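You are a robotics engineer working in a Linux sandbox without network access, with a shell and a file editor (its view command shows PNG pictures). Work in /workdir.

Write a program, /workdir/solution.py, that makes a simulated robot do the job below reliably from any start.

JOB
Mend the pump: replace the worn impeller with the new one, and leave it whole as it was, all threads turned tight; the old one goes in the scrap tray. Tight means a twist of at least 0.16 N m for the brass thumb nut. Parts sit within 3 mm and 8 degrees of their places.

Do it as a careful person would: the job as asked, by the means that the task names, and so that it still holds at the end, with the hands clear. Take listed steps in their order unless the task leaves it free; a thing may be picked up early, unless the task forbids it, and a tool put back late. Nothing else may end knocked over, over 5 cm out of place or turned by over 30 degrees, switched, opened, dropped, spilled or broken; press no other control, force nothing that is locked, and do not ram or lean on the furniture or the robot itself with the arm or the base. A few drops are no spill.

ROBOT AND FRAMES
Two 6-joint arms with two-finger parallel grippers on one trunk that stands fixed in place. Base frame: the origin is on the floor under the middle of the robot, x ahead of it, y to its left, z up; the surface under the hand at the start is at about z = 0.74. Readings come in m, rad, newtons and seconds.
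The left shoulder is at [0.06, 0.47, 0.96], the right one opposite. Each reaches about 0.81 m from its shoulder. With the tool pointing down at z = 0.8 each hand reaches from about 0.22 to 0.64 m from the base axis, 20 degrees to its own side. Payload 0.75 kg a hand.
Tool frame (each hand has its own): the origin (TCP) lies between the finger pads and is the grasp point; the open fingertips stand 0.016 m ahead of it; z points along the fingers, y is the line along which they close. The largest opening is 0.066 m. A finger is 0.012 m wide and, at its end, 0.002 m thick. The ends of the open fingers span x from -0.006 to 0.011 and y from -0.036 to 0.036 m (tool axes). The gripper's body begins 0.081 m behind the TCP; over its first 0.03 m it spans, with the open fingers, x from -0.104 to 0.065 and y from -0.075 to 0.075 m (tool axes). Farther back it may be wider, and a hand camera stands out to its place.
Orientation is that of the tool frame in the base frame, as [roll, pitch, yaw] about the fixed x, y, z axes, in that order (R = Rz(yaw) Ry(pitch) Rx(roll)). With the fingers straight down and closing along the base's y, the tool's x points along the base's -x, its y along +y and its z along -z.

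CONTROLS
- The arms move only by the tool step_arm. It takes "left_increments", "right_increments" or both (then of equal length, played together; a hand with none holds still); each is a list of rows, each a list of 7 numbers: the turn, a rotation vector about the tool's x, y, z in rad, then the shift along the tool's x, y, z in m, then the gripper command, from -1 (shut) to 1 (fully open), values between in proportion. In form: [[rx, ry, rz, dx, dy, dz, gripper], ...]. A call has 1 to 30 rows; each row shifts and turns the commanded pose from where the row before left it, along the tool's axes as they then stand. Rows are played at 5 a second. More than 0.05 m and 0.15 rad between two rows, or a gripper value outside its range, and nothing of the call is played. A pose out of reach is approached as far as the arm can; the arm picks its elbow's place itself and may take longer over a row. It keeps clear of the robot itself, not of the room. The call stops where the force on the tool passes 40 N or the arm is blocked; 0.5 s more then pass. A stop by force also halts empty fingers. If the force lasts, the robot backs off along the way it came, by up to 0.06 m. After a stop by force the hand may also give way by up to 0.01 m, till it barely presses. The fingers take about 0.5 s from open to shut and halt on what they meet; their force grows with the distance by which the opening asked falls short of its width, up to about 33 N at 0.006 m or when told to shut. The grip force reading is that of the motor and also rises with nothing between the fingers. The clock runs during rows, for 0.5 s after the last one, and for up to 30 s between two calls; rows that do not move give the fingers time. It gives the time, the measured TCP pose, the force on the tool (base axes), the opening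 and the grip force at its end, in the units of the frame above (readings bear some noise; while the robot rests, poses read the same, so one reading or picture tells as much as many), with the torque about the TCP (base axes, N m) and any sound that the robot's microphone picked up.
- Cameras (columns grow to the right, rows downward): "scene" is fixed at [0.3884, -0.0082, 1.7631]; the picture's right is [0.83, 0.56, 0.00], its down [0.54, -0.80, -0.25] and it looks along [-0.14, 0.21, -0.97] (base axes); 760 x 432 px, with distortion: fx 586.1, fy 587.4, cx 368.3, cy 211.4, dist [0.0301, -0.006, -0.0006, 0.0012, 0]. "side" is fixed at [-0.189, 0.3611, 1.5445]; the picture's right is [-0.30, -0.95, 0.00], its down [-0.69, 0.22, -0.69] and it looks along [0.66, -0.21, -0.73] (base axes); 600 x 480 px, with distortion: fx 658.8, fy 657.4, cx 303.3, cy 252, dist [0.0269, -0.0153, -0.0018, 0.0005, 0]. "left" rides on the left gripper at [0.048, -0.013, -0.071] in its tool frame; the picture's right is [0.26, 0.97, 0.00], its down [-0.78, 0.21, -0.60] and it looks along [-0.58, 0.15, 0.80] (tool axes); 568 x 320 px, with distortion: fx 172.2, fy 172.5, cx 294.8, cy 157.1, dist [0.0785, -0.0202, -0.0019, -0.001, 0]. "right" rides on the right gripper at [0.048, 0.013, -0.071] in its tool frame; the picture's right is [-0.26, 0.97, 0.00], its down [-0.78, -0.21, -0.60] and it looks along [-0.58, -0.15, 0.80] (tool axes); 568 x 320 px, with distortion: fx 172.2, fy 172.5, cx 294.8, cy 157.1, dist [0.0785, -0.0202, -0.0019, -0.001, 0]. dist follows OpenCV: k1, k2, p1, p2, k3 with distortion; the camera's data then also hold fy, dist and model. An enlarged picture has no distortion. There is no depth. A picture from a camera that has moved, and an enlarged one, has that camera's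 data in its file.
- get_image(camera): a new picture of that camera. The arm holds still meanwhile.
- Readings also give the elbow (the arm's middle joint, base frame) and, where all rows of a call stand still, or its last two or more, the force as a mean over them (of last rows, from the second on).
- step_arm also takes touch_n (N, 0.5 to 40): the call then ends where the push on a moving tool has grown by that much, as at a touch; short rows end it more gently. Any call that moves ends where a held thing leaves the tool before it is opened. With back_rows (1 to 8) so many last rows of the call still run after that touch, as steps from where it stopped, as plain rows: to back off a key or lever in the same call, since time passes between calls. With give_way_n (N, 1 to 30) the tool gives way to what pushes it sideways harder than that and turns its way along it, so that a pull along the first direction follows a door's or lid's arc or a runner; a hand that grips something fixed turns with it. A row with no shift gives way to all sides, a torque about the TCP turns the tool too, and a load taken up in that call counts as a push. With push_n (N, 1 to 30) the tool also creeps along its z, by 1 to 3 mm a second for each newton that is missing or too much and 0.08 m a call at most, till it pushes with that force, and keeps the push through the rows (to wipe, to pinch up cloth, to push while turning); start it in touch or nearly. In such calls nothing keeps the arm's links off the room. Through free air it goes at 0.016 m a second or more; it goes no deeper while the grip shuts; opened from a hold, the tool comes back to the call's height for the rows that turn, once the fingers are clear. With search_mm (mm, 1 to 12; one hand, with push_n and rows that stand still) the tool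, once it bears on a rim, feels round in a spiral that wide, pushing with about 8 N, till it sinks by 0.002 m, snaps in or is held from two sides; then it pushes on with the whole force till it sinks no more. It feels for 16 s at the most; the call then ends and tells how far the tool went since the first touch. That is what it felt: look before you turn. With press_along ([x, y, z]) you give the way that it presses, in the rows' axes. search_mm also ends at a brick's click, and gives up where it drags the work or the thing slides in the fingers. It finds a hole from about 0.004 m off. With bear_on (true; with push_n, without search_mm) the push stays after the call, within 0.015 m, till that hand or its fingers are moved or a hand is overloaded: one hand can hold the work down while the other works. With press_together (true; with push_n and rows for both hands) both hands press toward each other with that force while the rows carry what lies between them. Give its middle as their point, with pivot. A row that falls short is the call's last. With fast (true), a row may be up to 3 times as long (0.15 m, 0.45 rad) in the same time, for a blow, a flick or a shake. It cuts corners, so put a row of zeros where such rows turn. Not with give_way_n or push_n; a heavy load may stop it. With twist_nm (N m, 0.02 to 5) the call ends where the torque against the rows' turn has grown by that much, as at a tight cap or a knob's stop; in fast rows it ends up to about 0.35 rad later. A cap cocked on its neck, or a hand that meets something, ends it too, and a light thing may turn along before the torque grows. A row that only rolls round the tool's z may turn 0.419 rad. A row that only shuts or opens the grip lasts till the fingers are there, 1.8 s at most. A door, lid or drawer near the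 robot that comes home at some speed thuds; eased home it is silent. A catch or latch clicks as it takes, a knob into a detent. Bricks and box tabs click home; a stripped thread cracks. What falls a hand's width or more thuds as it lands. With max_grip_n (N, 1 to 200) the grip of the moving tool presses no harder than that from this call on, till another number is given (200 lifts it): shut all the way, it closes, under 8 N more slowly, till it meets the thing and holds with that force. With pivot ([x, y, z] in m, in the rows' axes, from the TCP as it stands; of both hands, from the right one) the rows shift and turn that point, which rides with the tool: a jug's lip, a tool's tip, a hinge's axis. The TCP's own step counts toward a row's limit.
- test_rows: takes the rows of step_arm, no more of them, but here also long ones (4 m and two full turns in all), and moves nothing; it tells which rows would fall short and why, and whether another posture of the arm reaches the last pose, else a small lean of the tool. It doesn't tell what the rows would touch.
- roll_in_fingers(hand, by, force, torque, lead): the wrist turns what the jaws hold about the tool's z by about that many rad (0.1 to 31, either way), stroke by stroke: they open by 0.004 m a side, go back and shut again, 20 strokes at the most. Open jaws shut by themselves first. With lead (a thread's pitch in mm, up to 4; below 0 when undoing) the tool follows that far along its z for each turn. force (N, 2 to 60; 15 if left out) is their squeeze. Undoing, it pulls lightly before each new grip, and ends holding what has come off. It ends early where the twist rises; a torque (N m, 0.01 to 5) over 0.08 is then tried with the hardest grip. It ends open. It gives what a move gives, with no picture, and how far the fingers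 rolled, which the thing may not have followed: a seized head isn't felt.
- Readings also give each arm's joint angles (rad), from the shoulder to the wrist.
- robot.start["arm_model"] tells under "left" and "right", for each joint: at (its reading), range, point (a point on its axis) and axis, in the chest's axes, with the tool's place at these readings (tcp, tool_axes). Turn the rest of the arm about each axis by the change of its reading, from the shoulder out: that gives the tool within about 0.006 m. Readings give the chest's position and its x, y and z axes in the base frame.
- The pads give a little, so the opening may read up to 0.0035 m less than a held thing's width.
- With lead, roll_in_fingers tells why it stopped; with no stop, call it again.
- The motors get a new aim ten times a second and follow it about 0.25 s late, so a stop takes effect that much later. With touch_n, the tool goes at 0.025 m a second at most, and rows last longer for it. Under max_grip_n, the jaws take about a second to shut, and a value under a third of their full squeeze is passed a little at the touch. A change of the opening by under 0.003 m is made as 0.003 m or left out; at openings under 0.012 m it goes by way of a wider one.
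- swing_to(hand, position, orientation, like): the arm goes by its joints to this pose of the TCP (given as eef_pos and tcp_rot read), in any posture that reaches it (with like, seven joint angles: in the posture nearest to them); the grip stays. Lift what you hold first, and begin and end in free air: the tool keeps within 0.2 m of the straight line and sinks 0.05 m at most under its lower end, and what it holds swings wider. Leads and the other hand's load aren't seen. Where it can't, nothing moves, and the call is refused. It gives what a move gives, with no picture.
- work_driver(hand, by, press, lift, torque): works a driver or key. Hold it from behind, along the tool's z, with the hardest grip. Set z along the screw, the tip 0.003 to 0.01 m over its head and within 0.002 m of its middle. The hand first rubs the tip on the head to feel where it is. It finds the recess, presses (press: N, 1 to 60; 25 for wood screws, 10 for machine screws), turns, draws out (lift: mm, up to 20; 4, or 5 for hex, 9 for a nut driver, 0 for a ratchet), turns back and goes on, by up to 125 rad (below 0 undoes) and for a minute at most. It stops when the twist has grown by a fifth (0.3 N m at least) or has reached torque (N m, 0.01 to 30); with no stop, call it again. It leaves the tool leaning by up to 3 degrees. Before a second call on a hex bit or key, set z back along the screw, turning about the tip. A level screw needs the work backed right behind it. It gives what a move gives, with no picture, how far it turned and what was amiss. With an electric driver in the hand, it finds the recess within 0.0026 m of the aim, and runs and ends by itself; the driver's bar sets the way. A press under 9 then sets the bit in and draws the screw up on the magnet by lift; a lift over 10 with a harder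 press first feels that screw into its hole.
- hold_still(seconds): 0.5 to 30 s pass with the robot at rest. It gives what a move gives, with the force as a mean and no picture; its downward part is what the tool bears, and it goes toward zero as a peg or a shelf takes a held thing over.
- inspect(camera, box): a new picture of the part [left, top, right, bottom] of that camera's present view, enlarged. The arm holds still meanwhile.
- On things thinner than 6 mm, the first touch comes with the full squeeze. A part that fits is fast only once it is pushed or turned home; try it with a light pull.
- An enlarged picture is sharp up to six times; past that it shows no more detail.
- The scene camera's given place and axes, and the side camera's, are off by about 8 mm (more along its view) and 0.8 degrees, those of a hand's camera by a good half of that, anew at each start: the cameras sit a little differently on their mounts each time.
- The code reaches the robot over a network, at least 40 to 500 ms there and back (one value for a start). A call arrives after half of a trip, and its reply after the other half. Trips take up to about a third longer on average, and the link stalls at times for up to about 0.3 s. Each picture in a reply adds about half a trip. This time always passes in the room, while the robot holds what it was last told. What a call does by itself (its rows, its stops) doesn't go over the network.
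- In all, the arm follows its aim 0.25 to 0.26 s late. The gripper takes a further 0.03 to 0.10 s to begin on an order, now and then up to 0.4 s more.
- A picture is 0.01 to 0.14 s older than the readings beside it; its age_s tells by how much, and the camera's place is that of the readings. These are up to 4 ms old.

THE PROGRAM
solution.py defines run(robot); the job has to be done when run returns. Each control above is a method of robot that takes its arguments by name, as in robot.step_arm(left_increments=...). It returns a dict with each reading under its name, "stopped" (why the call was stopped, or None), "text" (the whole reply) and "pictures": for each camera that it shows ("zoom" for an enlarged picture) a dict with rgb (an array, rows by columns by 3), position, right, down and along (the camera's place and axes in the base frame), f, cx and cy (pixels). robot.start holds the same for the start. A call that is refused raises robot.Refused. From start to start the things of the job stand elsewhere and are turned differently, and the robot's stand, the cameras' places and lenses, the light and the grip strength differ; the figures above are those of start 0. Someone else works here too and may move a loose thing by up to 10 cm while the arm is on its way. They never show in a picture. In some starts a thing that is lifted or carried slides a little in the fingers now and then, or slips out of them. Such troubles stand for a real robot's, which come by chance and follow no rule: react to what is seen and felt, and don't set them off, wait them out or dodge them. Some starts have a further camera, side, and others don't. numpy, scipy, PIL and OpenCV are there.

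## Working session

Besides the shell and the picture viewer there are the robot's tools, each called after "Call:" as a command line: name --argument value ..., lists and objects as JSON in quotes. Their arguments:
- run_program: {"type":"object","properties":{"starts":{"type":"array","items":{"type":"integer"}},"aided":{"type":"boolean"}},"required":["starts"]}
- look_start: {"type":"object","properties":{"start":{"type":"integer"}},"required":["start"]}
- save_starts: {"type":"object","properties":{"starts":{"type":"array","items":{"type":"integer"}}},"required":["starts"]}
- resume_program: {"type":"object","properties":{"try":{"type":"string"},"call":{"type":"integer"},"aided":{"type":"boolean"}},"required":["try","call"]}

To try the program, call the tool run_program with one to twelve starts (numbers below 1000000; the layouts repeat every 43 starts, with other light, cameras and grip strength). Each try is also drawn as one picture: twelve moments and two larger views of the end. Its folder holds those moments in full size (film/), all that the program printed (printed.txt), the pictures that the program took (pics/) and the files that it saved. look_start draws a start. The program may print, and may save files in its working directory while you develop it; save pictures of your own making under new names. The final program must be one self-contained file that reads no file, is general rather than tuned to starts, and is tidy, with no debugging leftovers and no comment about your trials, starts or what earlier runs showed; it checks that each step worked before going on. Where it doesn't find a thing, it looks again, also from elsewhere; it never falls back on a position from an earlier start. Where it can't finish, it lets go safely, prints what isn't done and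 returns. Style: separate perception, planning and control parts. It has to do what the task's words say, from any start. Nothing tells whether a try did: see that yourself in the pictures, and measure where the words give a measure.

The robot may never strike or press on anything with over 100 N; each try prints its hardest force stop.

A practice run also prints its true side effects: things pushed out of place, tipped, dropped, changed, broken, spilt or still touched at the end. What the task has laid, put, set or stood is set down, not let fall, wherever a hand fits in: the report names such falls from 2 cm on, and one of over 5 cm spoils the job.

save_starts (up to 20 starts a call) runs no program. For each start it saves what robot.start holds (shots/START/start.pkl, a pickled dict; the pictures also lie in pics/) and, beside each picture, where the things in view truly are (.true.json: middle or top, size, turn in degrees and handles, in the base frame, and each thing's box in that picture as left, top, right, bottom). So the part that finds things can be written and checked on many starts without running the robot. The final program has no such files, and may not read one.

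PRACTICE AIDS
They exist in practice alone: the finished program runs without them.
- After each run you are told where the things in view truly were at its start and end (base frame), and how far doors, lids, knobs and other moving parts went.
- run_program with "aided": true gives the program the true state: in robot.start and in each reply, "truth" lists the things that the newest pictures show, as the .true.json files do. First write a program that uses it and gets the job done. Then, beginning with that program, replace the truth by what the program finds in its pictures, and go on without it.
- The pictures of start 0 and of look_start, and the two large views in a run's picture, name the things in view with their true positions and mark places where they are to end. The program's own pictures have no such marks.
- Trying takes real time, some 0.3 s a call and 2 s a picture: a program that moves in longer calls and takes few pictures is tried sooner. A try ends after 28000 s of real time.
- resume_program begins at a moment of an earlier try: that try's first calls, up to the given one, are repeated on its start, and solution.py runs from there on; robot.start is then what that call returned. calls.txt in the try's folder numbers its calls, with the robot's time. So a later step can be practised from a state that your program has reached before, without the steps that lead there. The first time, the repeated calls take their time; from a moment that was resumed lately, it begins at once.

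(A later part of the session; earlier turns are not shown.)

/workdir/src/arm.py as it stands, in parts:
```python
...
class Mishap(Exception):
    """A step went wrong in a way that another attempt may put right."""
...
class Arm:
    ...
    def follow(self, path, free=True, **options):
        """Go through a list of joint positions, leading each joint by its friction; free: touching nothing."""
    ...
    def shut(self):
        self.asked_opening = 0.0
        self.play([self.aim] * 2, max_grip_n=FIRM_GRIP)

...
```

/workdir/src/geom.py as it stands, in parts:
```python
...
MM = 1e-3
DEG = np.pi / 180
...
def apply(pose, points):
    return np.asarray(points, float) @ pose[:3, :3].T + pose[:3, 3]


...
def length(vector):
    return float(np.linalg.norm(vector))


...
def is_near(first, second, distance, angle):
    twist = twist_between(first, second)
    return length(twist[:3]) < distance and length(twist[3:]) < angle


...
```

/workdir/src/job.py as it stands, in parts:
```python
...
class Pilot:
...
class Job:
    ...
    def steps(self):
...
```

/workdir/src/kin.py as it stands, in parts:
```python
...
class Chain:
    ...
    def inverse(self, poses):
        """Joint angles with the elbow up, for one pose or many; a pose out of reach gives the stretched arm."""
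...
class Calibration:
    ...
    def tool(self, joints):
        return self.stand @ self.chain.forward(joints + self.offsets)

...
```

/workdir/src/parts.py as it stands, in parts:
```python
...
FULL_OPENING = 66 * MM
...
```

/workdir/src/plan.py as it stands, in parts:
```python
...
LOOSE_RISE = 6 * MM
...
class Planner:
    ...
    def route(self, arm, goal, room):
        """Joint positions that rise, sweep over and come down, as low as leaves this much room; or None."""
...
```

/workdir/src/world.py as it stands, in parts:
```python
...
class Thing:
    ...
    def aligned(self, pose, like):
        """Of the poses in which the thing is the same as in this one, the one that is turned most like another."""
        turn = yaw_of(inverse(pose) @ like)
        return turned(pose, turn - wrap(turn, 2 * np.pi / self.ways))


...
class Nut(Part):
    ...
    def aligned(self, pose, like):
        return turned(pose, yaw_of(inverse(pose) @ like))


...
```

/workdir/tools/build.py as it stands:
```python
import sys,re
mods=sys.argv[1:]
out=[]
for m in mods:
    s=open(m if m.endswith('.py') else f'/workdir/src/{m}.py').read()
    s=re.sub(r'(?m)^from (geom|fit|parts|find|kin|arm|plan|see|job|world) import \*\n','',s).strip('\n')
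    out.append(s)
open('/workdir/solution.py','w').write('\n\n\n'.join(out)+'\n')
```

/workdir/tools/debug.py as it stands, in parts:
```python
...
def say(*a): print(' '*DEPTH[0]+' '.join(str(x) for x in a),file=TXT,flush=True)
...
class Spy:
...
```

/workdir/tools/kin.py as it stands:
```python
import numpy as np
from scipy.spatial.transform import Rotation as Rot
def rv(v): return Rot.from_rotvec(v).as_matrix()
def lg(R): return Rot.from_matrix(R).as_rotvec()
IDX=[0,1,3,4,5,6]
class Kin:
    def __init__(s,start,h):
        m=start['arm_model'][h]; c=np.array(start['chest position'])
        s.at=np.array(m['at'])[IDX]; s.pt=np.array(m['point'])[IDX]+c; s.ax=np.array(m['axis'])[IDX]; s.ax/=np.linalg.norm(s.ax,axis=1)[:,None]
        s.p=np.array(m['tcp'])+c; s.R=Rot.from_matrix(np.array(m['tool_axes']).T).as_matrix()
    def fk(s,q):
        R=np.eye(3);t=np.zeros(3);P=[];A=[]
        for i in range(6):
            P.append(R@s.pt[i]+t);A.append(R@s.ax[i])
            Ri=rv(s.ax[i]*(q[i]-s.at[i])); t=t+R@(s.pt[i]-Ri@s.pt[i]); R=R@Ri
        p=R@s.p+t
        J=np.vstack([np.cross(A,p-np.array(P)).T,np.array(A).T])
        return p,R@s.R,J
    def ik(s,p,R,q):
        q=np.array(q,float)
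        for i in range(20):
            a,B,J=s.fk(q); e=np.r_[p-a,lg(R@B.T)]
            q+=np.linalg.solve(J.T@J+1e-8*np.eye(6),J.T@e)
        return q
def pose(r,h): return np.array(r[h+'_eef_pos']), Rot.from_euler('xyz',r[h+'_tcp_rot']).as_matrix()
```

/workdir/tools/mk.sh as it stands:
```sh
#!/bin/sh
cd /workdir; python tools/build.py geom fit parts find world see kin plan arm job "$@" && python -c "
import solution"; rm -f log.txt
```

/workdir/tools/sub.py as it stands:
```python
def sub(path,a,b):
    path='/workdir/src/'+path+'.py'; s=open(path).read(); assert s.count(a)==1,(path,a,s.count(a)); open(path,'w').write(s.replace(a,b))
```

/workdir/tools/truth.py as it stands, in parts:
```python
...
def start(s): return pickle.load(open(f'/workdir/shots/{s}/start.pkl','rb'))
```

```bash
cd /workdir; cat > tmp/ed2.py <<'E'
import sys; sys.path.insert(0,'tools')
from sub import sub
sub('plan','''        if isinstance(part, Nut):
            return length(miss[:2]) < 2.5 * MM and -LOOSE_RISE - 4 * MM < miss[2] < 3 * MM
        return is_near(goal, part.aligned(part.pose, goal), 3 * MM, 10 * DEG)
''','''        on_peg = length(miss[:2]) < 5 * MM and miss[2] < 3 * MM
        return on_peg and is_near(goal, part.aligned(part.pose, goal), 12 * MM, 8 * DEG)
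''')
E
python tmp/ed2.py; cat > tmp/stress.py <<'E'
# ---- practice only: drop carried parts on purpose
DROP_P={'nut':0.35,'other':0.9}
_travel2=Pilot.travel
def travel2(p,arm,goal,room=20*MM):
    part=arm.load
    if part is not None and DBG.get('dropped')!=DBG['step']:
        DBG['dropped']=DBG['step']; rng=DBG.setdefault('rng',np.random.default_rng(int(abs(arm.robot.start['left_eef_pos'][0]*1e5+arm.robot.start['right_eef_pos'][1]*1e7))))
        path=p.planner.route(arm,goal,room) or p.planner.route(arm,goal,room/2)
        if path and rng.random()<DROP_P['nut' if isinstance(part,Nut) else 'other']:
            pts=np.array([arm.calibration.tool(j)[:3,3] for j in [arm.joints]+list(path)]); d=np.cumsum(np.linalg.norm(np.diff(pts,axis=0),axis=1))
            k=int(np.argmax(np.r_[d,9]>min(rng.exponential(.11),d[-1]*rng.uniform(.7,1))))
            p.active,p.bound_for=arm,goal
            if k>24: arm.follow(path[:k-20]); path=path[k-20:]; k=20
            DBG['open']=(4,2*(arm.width+6*MM)/FULL_OPENING-1); arm.follow(path[:k+2]); DBG.pop('open',0); arm.shut()
            for c in DBG['m'].scout.cameras: r=arm.robot.get_image(camera=c.name)
            at=(arm.pose@arm.hold)[:3,3]; rel=apply(inverse(DBG['m'].world.pump),at)
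            say('SOUND DROP',part.name,'from',(at*1e3).round(),'r %.0f'%(length(rel[:2])*1e3),[(t['centre'],t.get('tilt')) for t in r['truth'] if 'centre' in t and part.name.split()[-1] in t['name'] and (isinstance(part,Nut) or part.name.split()[0] in t['name'])])
            raise Mishap('dropped')
    return _travel2(p,arm,goal,room)
Pilot.travel=travel2
_get=Spy.__getattr__
def get2(s,n):
    f=_get(s,n)
    def g(**k):
        if n=='step_arm' and 'open' in DBG:
            m,v=DBG['open']
            for key in k:
                if key.endswith('increments'):
                    for row in k[key][-m:]: row[6]=float(v)
        return f(**k)
    return g
Spy.__getattr__=get2
DBG['edit']=lambda job,steps:steps[:11]+[(n,partial(job.carrier.bring,nut)) for (n,_),nut in zip(steps[11:14],job.world.nuts)]
E
tools/mk.sh tools/debug.py tmp/stress.py; grep -n "def sweep" -A12 src/kin.py
```

```text
10:def sweep(start, end):
11-    """Joint positions on the straight way in joint space."""
12-    change = np.abs(end - start)
13-    count = int(np.ceil(max(change @ [18, 18, 16, 8, 8, 2.8], change.sum() / 0.13, 2)))
14-    return np.linspace(start, end, count + 1)[1:]
15-
16-
17-class Chain:
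18-    """The arm as its motors report it: waist, shoulder, elbow and a spherical wrist."""
19-
20-    def __init__(self, start, side):
21-        model = start["arm_model"][side]
22-        points = np.array(model["point"])[MOVING_JOINTS]
```

Call:
run_program --starts '[34,35,36,37,38,39,40,41,42,44,46,49]' --aided true

```text
start 34: the program ran to its end; ended at 1962 s after 861 calls; force stops 0; side effects: none; picture: runs/029_start34/film.png
truly, at the start (base frame, m): new impeller middle [0.349, 0.167, 0.754], turned 148.0 degrees; black pump cover middle [0.374, 0.0, 0.872], turned -90.0 degrees; brass thumb nut middle [0.431, 0.0, 0.868], turned -90.0 degrees; brass thumb nut middle [0.357, 0.047, 0.868], turned -90.0 degrees; brass thumb nut middle [0.357, -0.047, 0.868], turned -90.0 degrees; worn impeller middle [0.379, 0.0, 0.861], turned -90.0 degrees; pump scrap top [0.389, -0.3, 0.744], turned -90.0 degrees; scrap tray middle [0.389, -0.3, 0.757], turned -90.0 degrees
truly, at the end (base frame, m): new impeller middle [0.349, 0.167, 0.754], turned 148.0 degrees; black pump cover middle [0.481, 0.129, 0.771], turned 23.0 degrees; brass thumb nut middle [0.39, -0.149, 0.756], turned 158.0 degrees; brass thumb nut middle [0.476, 0.184, 0.75], turned -166.0 degrees; brass thumb nut middle [0.309, -0.148, 0.756], turned -131.0 degrees; worn impeller middle [0.379, 0.0, 0.861], turned -90.0 degrees; pump scrap top [0.389, -0.3, 0.744], turned -90.0 degrees; scrap tray middle [0.389, -0.3, 0.757], turned -90.0 degrees
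Stopped, because the cover is not to be found. Not done: take off the cover; lay the worn impeller in the tray; look at the shaft; fit the new impeller; fit the cover; screw on the far nut; screw on the left nut; screw on the right nut.
calls 861 cpu 365

start 35: the program ran to its end; ended at 308 s after 91 calls; force stops 0; side effects: none; picture: runs/029_start35/film.png
truly, at the start (base frame, m): new impeller middle [0.447, 0.262, 0.754], turned 72.0 degrees; black pump cover middle [0.374, 0.15, 0.872], turned -90.0 degrees; brass thumb nut middle [0.431, 0.15, 0.868], turned -90.0 degrees; brass thumb nut middle [0.357, 0.197, 0.868], turned -90.0 degrees; brass thumb nut middle [0.357, 0.103, 0.868], turned -90.0 degrees; worn impeller middle [0.379, 0.15, 0.861], turned -90.0 degrees; pump scrap top [0.389, -0.15, 0.744], turned -90.0 degrees; scrap tray middle [0.389, -0.15, 0.757], turned -90.0 degrees
truly, at the end (base frame, m): new impeller middle [0.447, 0.262, 0.754], turned 72.0 degrees; black pump cover middle [0.374, 0.15, 0.872], turned -90.0 degrees; brass thumb nut middle [0.431, 0.15, 0.868], turned -90.0 degrees; brass thumb nut middle [0.357, 0.197, 0.868], turned -90.0 degrees; brass thumb nut middle [0.357, 0.103, 0.868], turned -90.0 degrees; worn impeller middle [0.379, 0.15, 0.861], turned -90.0 degrees; pump scrap top [0.389, -0.15, 0.744], turned -90.0 degrees
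Stopped, because the far nut is out of reach. Not done: take off the far nut; take off the left nut; take off the right nut; take off the cover; lay the worn impeller in the tray; look at the shaft; fit the new impeller; fit the cover; screw on the far nut; screw on the left nut; screw on the right nut.
calls 91 cpu 30

start 36: the program ran to its end; ended at 1846 s after 735 calls; force stops 0; side effects: none; picture: runs/029_start36/film.png
truly, at the start (base frame, m): new impeller middle [0.55, 0.228, 0.754], turned 173.0 degrees; black pump cover middle [0.424, 0.1, 0.872], turned -90.0 degrees; brass thumb nut middle [0.481, 0.1, 0.868], turned -90.0 degrees; brass thumb nut middle [0.407, 0.147, 0.868], turned -90.0 degrees; brass thumb nut middle [0.407, 0.053, 0.868], turned -90.0 degrees; worn impeller middle [0.429, 0.1, 0.861], turned -90.0 degrees; pump scrap top [0.439, -0.2, 0.744], turned -90.0 degrees; scrap tray middle [0.439, -0.2, 0.757], turned -90.0 degrees
truly, at the end (base frame, m): new impeller middle [0.55, 0.228, 0.754], turned 173.0 degrees; black pump cover middle [0.418, 0.23, 0.769], turned 81.0 degrees; brass thumb nut middle [0.295, 0.091, 0.756], turned 124.0 degrees; brass thumb nut middle [0.302, 0.168, 0.756], turned -125.0 degrees; brass thumb nut middle [0.294, -0.006, 0.756], turned -83.0 degrees; worn impeller middle [0.429, 0.1, 0.861], turned -90.0 degrees; pump scrap top [0.439, -0.2, 0.744], turned -90.0 degrees
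Stopped, because the cover is not to be found. Not done: take off the cover; lay the worn impeller in the tray; look at the shaft; fit the new impeller; fit the cover; screw on the far nut; screw on the left nut; screw on the right nut.
calls 735 cpu 305

start 37: the program ran to its end; ended at 2507 s after 1216 calls; force stops 0; side effects: pump worn was dropped, not set down; picture: runs/029_start37/film.png
truly, at the start (base frame, m): new impeller middle [0.538, 0.25, 0.754], turned -179.0 degrees; black pump cover middle [0.424, 0.1, 0.872], turned -90.0 degrees; brass thumb nut middle [0.481, 0.1, 0.868], turned -90.0 degrees; brass thumb nut middle [0.407, 0.147, 0.868], turned -90.0 degrees; brass thumb nut middle [0.407, 0.053, 0.868], turned -90.0 degrees; worn impeller middle [0.429, 0.1, 0.861], turned -90.0 degrees; pump scrap top [0.439, -0.2, 0.744], turned -90.0 degrees; scrap tray middle [0.439, -0.2, 0.757], turned -90.0 degrees
truly, at the end (base frame, m): new impeller middle [0.429, 0.1, 0.861], turned -91.0 degrees; black pump cover middle [0.425, 0.1, 0.872], turned -90.0 degrees; brass thumb nut middle [0.481, 0.1, 0.874], turned -171.0 degrees; brass thumb nut middle [0.407, 0.147, 0.874], turned -113.0 degrees; brass thumb nut middle [0.407, 0.053, 0.874], turned -142.0 degrees; worn impeller middle [0.439, -0.199, 0.758], turned -166.0 degrees; pump scrap top [0.439, -0.2, 0.744], turned -90.0 degrees; scrap tray middle [0.439, -0.2, 0.757], turned -90.0 degrees; spa pump leaflet middle [0.728, -0.022, 0.873], turned -85.0 degrees
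The pump is mended, and the worn impeller lies in the scrap tray.
calls 1216 cpu 304

start 38: the program ran to its end; ended at 2166 s after 935 calls; force stops 0; side effects: none; picture: runs/029_start38/film.png
truly, at the start (base frame, m): new impeller middle [0.353, 0.224, 0.754], turned 126.0 degrees; black pump cover middle [0.374, 0.05, 0.872], turned -90.0 degrees; brass thumb nut middle [0.431, 0.05, 0.868], turned -90.0 degrees; brass thumb nut middle [0.357, 0.097, 0.868], turned -90.0 degrees; brass thumb nut middle [0.357, 0.003, 0.868], turned -90.0 degrees; worn impeller middle [0.379, 0.05, 0.861], turned -90.0 degrees; pump scrap top [0.389, -0.25, 0.744], turned -90.0 degrees; scrap tray middle [0.389, -0.25, 0.757], turned -90.0 degrees
truly, at the end (base frame, m): new impeller middle [0.353, 0.224, 0.754], turned 126.0 degrees; black pump cover middle [0.47, 0.24, 0.768], turned -68.0 degrees; brass thumb nut middle [0.512, 0.134, 0.756], turned -176.0 degrees; brass thumb nut middle [0.437, 0.184, 0.756], turned -114.0 degrees; brass thumb nut middle [0.368, -0.051, 0.751], turned 106.0 degrees; worn impeller middle [0.389, 0.021, 0.869], turned -96.0 degrees; pump scrap top [0.389, -0.25, 0.744], turned -90.0 degrees; scrap tray middle [0.389, -0.25, 0.757], turned -90.0 degrees
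Stopped, because the worn impeller is not where it was. Not done: lay the worn impeller in the tray; look at the shaft; fit the new impeller; fit the cover; screw on the far nut; screw on the left nut; screw on the right nut.
calls 935 cpu 131

start 39: the program ran to its end; ended at 2118 s after 983 calls; force stops 0; side effects: none; picture: runs/029_start39/film.png
truly, at the start (base frame, m): new impeller middle [0.351, 0.183, 0.754], turned 92.0 degrees; black pump cover middle [0.374, 0.05, 0.872], turned -90.0 degrees; brass thumb nut middle [0.431, 0.05, 0.868], turned -90.0 degrees; brass thumb nut middle [0.357, 0.097, 0.868], turned -90.0 degrees; brass thumb nut middle [0.357, 0.003, 0.868], turned -90.0 degrees; worn impeller middle [0.379, 0.05, 0.861], turned -90.0 degrees; pump scrap top [0.389, -0.25, 0.744], turned -90.0 degrees; scrap tray middle [0.389, -0.25, 0.757], turned -90.0 degrees; spa pump leaflet middle [0.687, -0.033, 0.873], turned -75.0 degrees
truly, at the end (base frame, m): new impeller middle [0.379, 0.049, 0.861], turned 180.0 degrees; black pump cover middle [0.374, 0.05, 0.872], turned -89.0 degrees; brass thumb nut middle [0.431, 0.05, 0.874], turned 101.0 degrees; brass thumb nut middle [0.357, 0.097, 0.874], turned 168.0 degrees; brass thumb nut middle [0.357, 0.003, 0.874], turned 164.0 degrees; worn impeller middle [0.392, -0.249, 0.758], turned -166.0 degrees; pump scrap top [0.389, -0.25, 0.744], turned -90.0 degrees; scrap tray middle [0.389, -0.25, 0.757], turned -90.0 degrees; spa pump leaflet middle [0.687, -0.033, 0.873], turned -75.0 degrees
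The pump is mended, and the worn impeller lies in the scrap tray.
calls 983 cpu 171

start 40: the program ran to its end; ended at 1560 s after 634 calls; force stops 0; side effects: none; picture: runs/029_start40/film.png
truly, at the start (base frame, m): new impeller middle [0.315, 0.25, 0.754], turned 71.0 degrees; black pump cover middle [0.374, 0.1, 0.872], turned -90.0 degrees; brass thumb nut middle [0.431, 0.1, 0.868], turned -90.0 degrees; brass thumb nut middle [0.357, 0.147, 0.868], turned -90.0 degrees; brass thumb nut middle [0.357, 0.053, 0.868], turned -90.0 degrees; worn impeller middle [0.379, 0.1, 0.861], turned -90.0 degrees; pump scrap top [0.389, -0.2, 0.744], turned -90.0 degrees; scrap tray middle [0.389, -0.2, 0.757], turned -90.0 degrees; spa pump leaflet middle [0.586, -0.022, 0.873], turned -93.0 degrees
truly, at the end (base frame, m): new impeller middle [0.315, 0.25, 0.754], turned 71.0 degrees; black pump cover middle [0.46, 0.204, 0.769], turned -57.0 degrees; brass thumb nut middle [0.293, -0.039, 0.756], turned -113.0 degrees; brass thumb nut middle [0.382, 0.254, 0.756], turned -85.0 degrees; brass thumb nut middle [0.321, 0.363, 0.756], turned -39.0 degrees; worn impeller middle [0.379, 0.1, 0.861], turned -90.0 degrees; pump scrap top [0.389, -0.2, 0.744], turned -90.0 degrees
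Stopped, because the cover is not to be found. Not done: take off the cover; lay the worn impeller in the tray; look at the shaft; fit the new impeller; fit the cover; screw on the far nut; screw on the left nut; screw on the right nut.
calls 634 cpu 283

start 41: the program ran to its end; ended at 3038 s after 1451 calls; force stops 0; side effects: none; picture: runs/029_start41/film.png
truly, at the start (base frame, m): new impeller middle [0.495, 0.218, 0.754], turned -81.0 degrees; black pump cover middle [0.424, 0.05, 0.872], turned -90.0 degrees; brass thumb nut middle [0.481, 0.05, 0.868], turned -90.0 degrees; brass thumb nut middle [0.407, 0.097, 0.868], turned -90.0 degrees; brass thumb nut middle [0.407, 0.003, 0.868], turned -90.0 degrees; worn impeller middle [0.429, 0.05, 0.861], turned -90.0 degrees; pump scrap top [0.439, -0.25, 0.744], turned -90.0 degrees; scrap tray middle [0.439, -0.25, 0.757], turned -90.0 degrees
truly, at the end (base frame, m): new impeller middle [0.429, 0.05, 0.861], turned -90.0 degrees; black pump cover middle [0.424, 0.05, 0.872], turned -91.0 degrees; brass thumb nut middle [0.481, 0.05, 0.874], turned -174.0 degrees; brass thumb nut middle [0.407, 0.097, 0.874], turned -110.0 degrees; brass thumb nut middle [0.407, 0.003, 0.874], turned 23.0 degrees; worn impeller middle [0.442, -0.248, 0.758], turned 164.0 degrees; pump scrap top [0.439, -0.251, 0.744], turned -90.0 degrees; scrap tray middle [0.439, -0.251, 0.757], turned -90.0 degrees; spa pump leaflet middle [0.723, 0.17, 0.873], turned -109.0 degrees
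The pump is mended, and the worn impeller lies in the scrap tray.
calls 1451 cpu 162

start 42: the program ran to its end; ended at 2033 s after 1085 calls; force stops 0; side effects: none; picture: runs/029_start42/film.png
truly, at the start (base frame, m): new impeller middle [0.361, 0.266, 0.754], turned 128.0 degrees; black pump cover middle [0.374, 0.1, 0.872], turned -90.0 degrees; brass thumb nut middle [0.431, 0.1, 0.868], turned -90.0 degrees; brass thumb nut middle [0.357, 0.147, 0.868], turned -90.0 degrees; brass thumb nut middle [0.357, 0.053, 0.868], turned -90.0 degrees; worn impeller middle [0.379, 0.1, 0.861], turned -90.0 degrees; pump scrap top [0.389, -0.2, 0.744], turned -90.0 degrees; scrap tray middle [0.389, -0.2, 0.757], turned -90.0 degrees; spa pump leaflet middle [0.6, 0.034, 0.873], turned -93.0 degrees
truly, at the end (base frame, m): new impeller middle [0.379, 0.1, 0.861], turned 179.0 degrees; black pump cover middle [0.374, 0.1, 0.872], turned -90.0 degrees; brass thumb nut middle [0.431, 0.1, 0.874], turned -113.0 degrees; brass thumb nut middle [0.357, 0.147, 0.874], turned -22.0 degrees; brass thumb nut middle [0.357, 0.053, 0.874], turned -113.0 degrees; worn impeller middle [0.389, -0.199, 0.758], turned 60.0 degrees; pump scrap top [0.389, -0.201, 0.744], turned -90.0 degrees; spa pump leaflet middle [0.6, 0.034, 0.873], turned -93.0 degrees; scrap tray middle [0.389, -0.201, 0.757], turned -90.0 degrees
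The pump is mended, and the worn impeller lies in the scrap tray.
calls 1085 cpu 128

start 44: the program ran to its end; ended at 1637 s after 590 calls; force stops 0; side effects: none; picture: runs/029_start44/film.png
truly, at the start (base frame, m): new impeller middle [0.533, 0.181, 0.754], turned 74.0 degrees; black pump cover middle [0.374, 0.15, 0.872], turned -90.0 degrees; brass thumb nut middle [0.431, 0.15, 0.868], turned -90.0 degrees; brass thumb nut middle [0.357, 0.197, 0.868], turned -90.0 degrees; brass thumb nut middle [0.357, 0.103, 0.868], turned -90.0 degrees; worn impeller middle [0.379, 0.15, 0.861], turned -90.0 degrees; pump scrap top [0.389, -0.15, 0.744], turned -90.0 degrees; scrap tray middle [0.389, -0.15, 0.757], turned -90.0 degrees
truly, at the end (base frame, m): new impeller middle [0.533, 0.181, 0.754], turned 74.0 degrees; black pump cover middle [0.374, 0.15, 0.872], turned -90.0 degrees; brass thumb nut middle [0.308, 0.3, 0.756], turned 173.0 degrees; brass thumb nut middle [0.385, 0.21, 0.853], turned -112.0 degrees; brass thumb nut middle [0.357, 0.103, 0.868], turned -90.0 degrees; worn impeller middle [0.379, 0.15, 0.861], turned -90.0 degrees; pump scrap top [0.389, -0.15, 0.744], turned -90.0 degrees
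Stopped, because the left nut is not to be found. Not done: take off the left nut; take off the right nut; take off the cover; lay the worn impeller in the tray; look at the shaft; fit the new impeller; fit the cover; screw on the far nut; screw on the left nut; screw on the right nut.
calls 590 cpu 283

start 46: the program ran to its end; ended at 2752 s after 1357 calls; force stops 1, the hardest at 40 N; side effects: none; picture: runs/029_start46/film.png
truly, at the start (base frame, m): new impeller middle [0.591, 0.139, 0.754], turned 136.0 degrees; black pump cover middle [0.374, -0.05, 0.872], turned -90.0 degrees; brass thumb nut middle [0.431, -0.05, 0.868], turned -90.0 degrees; brass thumb nut middle [0.357, -0.003, 0.868], turned -90.0 degrees; brass thumb nut middle [0.357, -0.097, 0.868], turned -90.0 degrees; worn impeller middle [0.379, -0.05, 0.861], turned -90.0 degrees; pump scrap top [0.389, -0.35, 0.744], turned -90.0 degrees; scrap tray middle [0.389, -0.35, 0.757], turned -90.0 degrees
truly, at the end (base frame, m): new impeller middle [0.379, -0.05, 0.861], turned 90.0 degrees; black pump cover middle [0.375, -0.05, 0.872], turned -90.0 degrees; brass thumb nut middle [0.431, -0.05, 0.874], turned -23.0 degrees; brass thumb nut middle [0.357, -0.003, 0.874], turned -173.0 degrees; brass thumb nut middle [0.357, -0.097, 0.874], turned -113.0 degrees; worn impeller middle [0.393, -0.349, 0.758], turned -166.0 degrees; pump scrap top [0.389, -0.35, 0.744], turned -90.0 degrees; scrap tray middle [0.389, -0.35, 0.757], turned -90.0 degrees; spa pump leaflet middle [0.697, -0.164, 0.873], turned -101.0 degrees
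The pump is mended, and the worn impeller lies in the scrap tray.
calls 1357 cpu 283

start 49: the program ran to its end; ended at 2573 s after 931 calls; force stops 0; side effects: none; picture: runs/029_start49/film.png
truly, at the start (base frame, m): new impeller middle [0.547, 0.23, 0.754], turned 109.0 degrees; black pump cover middle [0.424, 0.1, 0.872], turned -90.0 degrees; brass thumb nut middle [0.481, 0.1, 0.868], turned -90.0 degrees; brass thumb nut middle [0.407, 0.147, 0.868], turned -90.0 degrees; brass thumb nut middle [0.407, 0.053, 0.868], turned -90.0 degrees; worn impeller middle [0.429, 0.1, 0.861], turned -90.0 degrees; pump scrap top [0.439, -0.2, 0.744], turned -90.0 degrees; scrap tray middle [0.439, -0.2, 0.757], turned -90.0 degrees; spa pump leaflet middle [0.726, 0.139, 0.873], turned -89.0 degrees
truly, at the end (base frame, m): new impeller middle [0.557, 0.301, 0.757], turned 66.0 degrees; black pump cover middle [0.474, 0.376, 0.768], turned -45.0 degrees; brass thumb nut middle [0.295, 0.153, 0.756], turned 145.0 degrees; brass thumb nut middle [0.278, 0.31, 0.75], turned 91.0 degrees; brass thumb nut middle [0.294, 0.057, 0.756], turned -52.0 degrees; worn impeller middle [0.441, -0.198, 0.758], turned -151.0 degrees; pump scrap top [0.439, -0.2, 0.744], turned -90.0 degrees
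Stopped, because the new impeller is not where it was. Not done: fit the new impeller; fit the cover; screw on the far nut; screw on the left nut; screw on the right nut.
calls 931 cpu 255
```

```bash
cd /workdir && ls && wc -l src/*.py && ls runs 2>/dev/null | tail -20
```

```text
old
pics
runs
shots
solution.py
src
start0
tmp
tools
  177 src/arm.py
   74 src/find.py
  269 src/fit.py
  116 src/geom.py
  542 src/job.py
  120 src/kin.py
  167 src/parts.py
  313 src/plan.py
  154 src/see.py
  130 src/world.py
 2062 total
027_start25
027_start26
027_start27
027_start28
027_start30
027_start32
027_start33
028_start4
029_start34
029_start35
029_start36
029_start37
029_start38
029_start39
029_start40
029_start41
029_start42
029_start44
029_start46
029_start49
```

```bash
cd /workdir && cat tools/mk.sh tools/ev.py tools/lg.py tools/debug.py tmp/stress.py
```

```text
#!/bin/sh
cd /workdir; python tools/build.py geom fit parts find world see kin plan arm job "$@" && python -c "
import solution"; rm -f log.txt
"""ev.py RUNPREFIX: first line of each chain of exceptions, sounds, stops"""
import sys,re,glob
for run in sorted(glob.glob('/workdir/runs/'+sys.argv[1]+'*')):
    print('==',run[14:]); call=0; prev=False; n=0; ctx=''
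    for l in open(run+'/log.txt'):
        s=l.strip(); d=len(l)-len(l.lstrip()); m=re.search(r'#(\d+)',l)
        if m: call=int(m.group(1))
        if s.startswith('Traceback'): break
        if s.startswith('> ') and d==1: ctx=s[2:s.rfind('#')]
        ev=s.startswith('!!') and not prev or s.startswith('SOUND') or ('STOP' in s and 'torque grew' not in s) or s.startswith(('< pick False','< calibrate False','< tighten False'))
        prev=s.startswith('!!')
        if ev and n<int(sys.argv[2]) if len(sys.argv)>2 else ev: n+=1; print('  #%d [%s] %s'%(call,ctx.strip(),s[s.find('STOP'):][:130] if 'STOP' in s else s[:150]))
"""lg.py RUN [from_call [to_call]] [-v] [-d depth]: filtered view of a run's log"""
import sys,re,glob
args=[a for a in sys.argv[1:] if not a.startswith('-')]; v='-v' in sys.argv
depth=[int(a[2:]) for a in sys.argv if a.startswith('-d')]; depth=depth[0] if depth else 99
run=glob.glob('/workdir/runs/*'+args[0])[-1]; lo=int(args[1]) if len(args)>1 else 0; hi=int(args[2]) if len(args)>2 else 10**9
call=0; known={}
for l in open(run+'/log.txt'):
    l=l.rstrip(); s=l.lstrip(); d=len(l)-len(s)
    m=re.search(r'#(\d+)',l)
    if m: call=int(m.group(1))
    if s.startswith('truth'):
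        m=re.match(r'truth (.*) \((.*), (.*), (.*)\) (\S+) (\S+)',s); p=[float(m.group(k)) for k in (2,3,4)]+[float(m.group(6)) if m.group(6)!='None' else 0]
        old=known.setdefault(m.group(1),[])
        if any(max(abs(a-b) for a,b in zip(p[:3],q))<0.0075 and abs(p[3]-q[3])<4 for q in old[-6:]) and '-t' not in sys.argv: continue
        old.append(p)
    if s.startswith('Traceback'): break
    if not lo<=call<=hi: continue
    if s.startswith('. ') and not v and 'STOP' not in s: continue
    if 'swing_open' in s and not v and '!!' not in s: continue
    if d>depth and not (s.startswith('!!') or 'SOUND' in s or 'STOP' in s): continue
    print(l[:175])
# ---- debugging layer (never part of the final program)
import pickle, time, traceback, functools, os
np.set_printoptions(suppress=True,linewidth=220,precision=3)
LOG=[]; TXT=open('log.txt','w'); DEPTH=[0]; DBG={'calls':0,'m':None,'ck':{},'step':-1}
def say(*a): print(' '*DEPTH[0]+' '.join(str(x) for x in a),file=TXT,flush=True)
def tw(a,b): t=twist_between(a,b); return np.r_[t[:3]*1e3,t[3:]/DEG].round(1)
def brief(x):
    if isinstance(x,Arm): return x.side
    if isinstance(x,Thing): return x.name
    if isinstance(x,FixedCamera): return x.name
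    if isinstance(x,Fit): return '%.2f '%x.support+brief(x.pose)
    if isinstance(x,np.ndarray) and x.shape==(4,4): return '[%.1f %.1f %.1f y%.0f t%.1f]'%(*(x[:3,3]*1e3),yaw_of(x if x[2,2]>0 else x@np.diag([-1.,1,-1,1]))/DEG,tilt_of(x)/DEG)
    if isinstance(x,tuple) and hasattr(x,'_fields'): return type(x).__name__+'('+' '.join(brief(v) for v in x)+')'
    if isinstance(x,float): return '%.4g'%x
    if isinstance(x,(World,View,Job,Pilot,Scout,Carrier,Turner,Planner,list,functools.partial)) or callable(x) or isinstance(x,np.ndarray) and x.size>6: return ''
    return str(x)[:100]
def traced(f,name):
    @functools.wraps(f)
    def g(*a,**k):
        t0=time.process_time(); say('>',name,*[brief(x) for x in a],*[brief(x) for x in k.values()],'#%d'%DBG['calls']); DEPTH[0]+=1
        try: r=f(*a,**k)
        except Exception as e:
            say('!!',name,type(e).__name__,e); raise
        finally: DEPTH[0]-=1
        dt=time.process_time()-t0
        if r is not None or dt>8: say('<',name,brief(r),'%.0fs'%dt if dt>3 else '')
        return r
    return g
for _c in (Pilot,Scout,Carrier,Turner,Job):
    for _n,_f in list(vars(_c).items()):
        if _n.startswith('__') or _n in ('rise_of','hover','grip','check_hold','viewpoints','glances','steps','do','insist','empty_hands'): continue
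        if isinstance(_f,staticmethod): setattr(_c,_n,staticmethod(traced(_f.__func__,_n)))
        elif callable(_f): setattr(_c,_n,traced(_f,_n))
for _n in ('carry','stroke','landing','any_spot','righting'): setattr(Planner,_n,traced(getattr(Planner,_n),_n))
for _n in ('seek','find_pump','measure_shaft'): globals()[_n]=traced(globals()[_n],_n)
_fit_shape=fit_shape
def fit_shape(views,shape,guess,doubt,reach):
    f=_fit_shape(views,shape,guess,doubt,reach); v=views[0]; s=f.searches[0]
    if not hasattr(v,'jpg'): v.jpg=cv2.imencode('.jpg',v.rgb,[1,92])[1]
    name={NUT:'nut',COVER:'cover',IMPELLER:'imp',TRAY:'tray',LEAFLET:'leaf',SHAFT:'shaft'}.get(shape,'pump') if not isinstance(shape,list) else 'fingers'
    LOG.append(dict(tag=name,jpg=v.jpg,focal=v.focal,centre=v.centre,dist=v.dist,pose=v.pose,given=v.given_pose,joints=getattr(v,'joints',None),tool=getattr(v,'tool',None),fit=f.pose,guess=guess,support=f.support,
        px=v.project(apply(f.pose,s.points)).astype(np.float32),hit=s.match(f.pose,1.5)[2].astype(np.float16)))
    say('fit',len(LOG)-1,name,'sup %.2f n %d m %.2f'%(f.support,f.count,f.merit),'bore %.2f'%f.support_of('bore') if name=='imp' else '',brief(f.pose),'moved',tw(guess,f.pose))
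    return f
_play=Arm.play
def play(a,aims,**o):
    r=_play(a,aims,**o); p=a.reply
    say('.',a.side[0],'#%d'%DBG['calls'],'n%d'%len(aims),brief(a.pose),'s%.3f'%a.chain.stretch(a.joints),'F',np.round(p[a.side+'_ft_force']).astype(int),'Tt %.2f'%a.twist,'w %.1f'%(a.opening*1e3),('STOP '+r) if r else '')
    for l in p['text'].split('\n'):
        if 'sound' in l or 'hear' in l or 'out of reach' in l: say('SOUND',l)
    return r
Arm.play=play
class Spy:
    def __init__(s,robot): s.r=robot; s.start=robot.start; s.Refused=robot.Refused
    def __getattr__(s,n):
        def f(**k):
            DBG['calls']+=1; r=getattr(s.r,n)(**k)
            for t in [t for t in r.get('truth') or [] if 'centre' in t]:
                key=t['name']; now=(tuple(t['centre']),t.get('yaw'),t.get('tilt'))
                seen=DBG.setdefault('truth',{}).setdefault(key,[])
                if now not in seen[-3 if 'nut' in key else -1:]: seen.append(now); say('truth',key[:14],*now)
            return r
        return f
ARMKEYS=('joints','aim','opening','asked_opening','width','pairs','upthrust','twist'); CALKEYS=('first_mount','mount_doubt','sightings','values')
def snapshot(j):
    w=j.world; side=lambda a:a and a.side
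    return pickle.dumps(dict(step=DBG['step'],world={k:getattr(w,k) for k in ('table','pump','shaft','cells','room')},things=[(t.pose,t.missing,getattr(t,'turns_on_stud',0)) for t in w.things],
      arms=[({k:getattr(a,k) for k in ARMKEYS},{k:getattr(a.calibration,k) for k in CALKEYS}) for a in j.pilot.arms],active=side(j.pilot.active),bound=j.pilot.bound_for,usable=[a.side for a in j.planner.arms],
      cover=j.planner.cover_spot,cams={c.name:c.correction for c in j.scout.cameras}))
def restore(j,d):
    w=j.world; arms={a.side:a for a in j.pilot.arms}; vars(w).update(d['world'])
    for t,(p,m,n) in zip(w.things,d['things']): t.pose,t.missing,t.turns_on_stud=p,m,n
    for a,(x,c) in zip(j.pilot.arms,d['arms']): vars(a).update(x); vars(a.calibration).update(c); a.calibration.set_values(c['values'])
    j.pilot.active=arms.get(d['active']); j.pilot.bound_for=d['bound']; j.planner.arms=[arms[s] for s in d['usable']]; j.planner.cover_spot=d['cover']
    j.scout.cameras=[c for c in j.scout.cameras if c.name in d['cams']]
    for c in j.scout.cameras: c.correction=d['cams'][c.name]
_insist=Job.insist; _steps=Job.steps; _init=Job.__init__
def insist(j,step):
    DBG['step']+=1; DBG['ck'][DBG['calls']]=snapshot(j); say('STEP',DBG['step'],_steps(j)[DBG['step']][0] if DBG['step']<len(_steps(j)) else '','#%d'%DBG['calls']); _insist(j,step)
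def init(j,robot):
    DBG['m']=j; _init(j,robot)
    if 'resume' in DBG: restore(j,DBG['resume'])
Job.insist=insist; Job.__init__=init
Job.steps=lambda j: DBG.get('edit',lambda j,s:s)(j,_steps(j)[DBG['step']+1:])
_run=run
def run(robot):
    t0=time.process_time(); spy=Spy(robot)
    if 'RESUME' in globals():
        spy.start=RESUME['start']; DBG['resume']=RESUME['state']; DBG['step']=RESUME['state']['step']-1; DBG['calls']=RESUME['call']
    try: _run(spy)
    except Exception: say(traceback.format_exc()); print(traceback.format_exc().strip().split('\n')[-1][:150])
    finally:
        m=DBG['m']; print('calls',DBG['calls'],'cpu %.0f'%(time.process_time()-t0))
        st={k:v for k,v in spy.start.items() if k!='pictures'}; st['pictures']={k:{**p,'rgb':np.asarray(p['rgb']).shape} for k,p in spy.start['pictures'].items()}
        pickle.dump(dict(log=LOG,cal={a.side:a.calibration.values for a in m.pilot.arms},ck=DBG['ck'],start=st),open('log.pkl','wb'))
# ---- practice only: drop carried parts on purpose
DROP_P={'nut':0.35,'other':0.9}
_travel2=Pilot.travel
def travel2(p,arm,goal,room=20*MM):
    part=arm.load
    if part is not None and DBG.get('dropped')!=DBG['step']:
        DBG['dropped']=DBG['step']; rng=DBG.setdefault('rng',np.random.default_rng(int(abs(arm.robot.start['left_eef_pos'][0]*1e5+arm.robot.start['right_eef_pos'][1]*1e7))))
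        path=p.planner.route(arm,goal,room) or p.planner.route(arm,goal,room/2)
        if path and rng.random()<DROP_P['nut' if isinstance(part,Nut) else 'other']:
            pts=np.array([arm.calibration.tool(j)[:3,3] for j in [arm.joints]+list(path)]); d=np.cumsum(np.linalg.norm(np.diff(pts,axis=0),axis=1))
            k=int(np.argmax(np.r_[d,9]>min(rng.exponential(.11),d[-1]*rng.uniform(.7,1))))
            p.active,p.bound_for=arm,goal
            if k>24: arm.follow(path[:k-20]); path=path[k-20:]; k=20
            DBG['open']=(4,2*(arm.width+6*MM)/FULL_OPENING-1); arm.follow(path[:k+2]); DBG.pop('open',0); arm.shut()
            for c in DBG['m'].scout.cameras: r=arm.robot.get_image(camera=c.name)
            at=(arm.pose@arm.hold)[:3,3]; rel=apply(inverse(DBG['m'].world.pump),at)
            say('SOUND DROP',part.name,'from',(at*1e3).round(),'r %.0f'%(length(rel[:2])*1e3),[(t['centre'],t.get('tilt')) for t in r['truth'] if 'centre' in t and part.name.split()[-1] in t['name'] and (isinstance(part,Nut) or part.name.split()[0] in t['name'])])
            raise Mishap('dropped')
    return _travel2(p,arm,goal,room)
Pilot.travel=travel2
_get=Spy.__getattr__
def get2(s,n):
    f=_get(s,n)
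    def g(**k):
        if n=='step_arm' and 'open' in DBG:
            m,v=DBG['open']
            for key in k:
                if key.endswith('increments'):
                    for row in k[key][-m:]: row[6]=float(v)
        return f(**k)
    return g
Spy.__getattr__=get2
DBG['edit']=lambda job,steps:steps[:11]+[(n,partial(job.carrier.bring,nut)) for (n,_),nut in zip(steps[11:14],job.world.nuts)]
```

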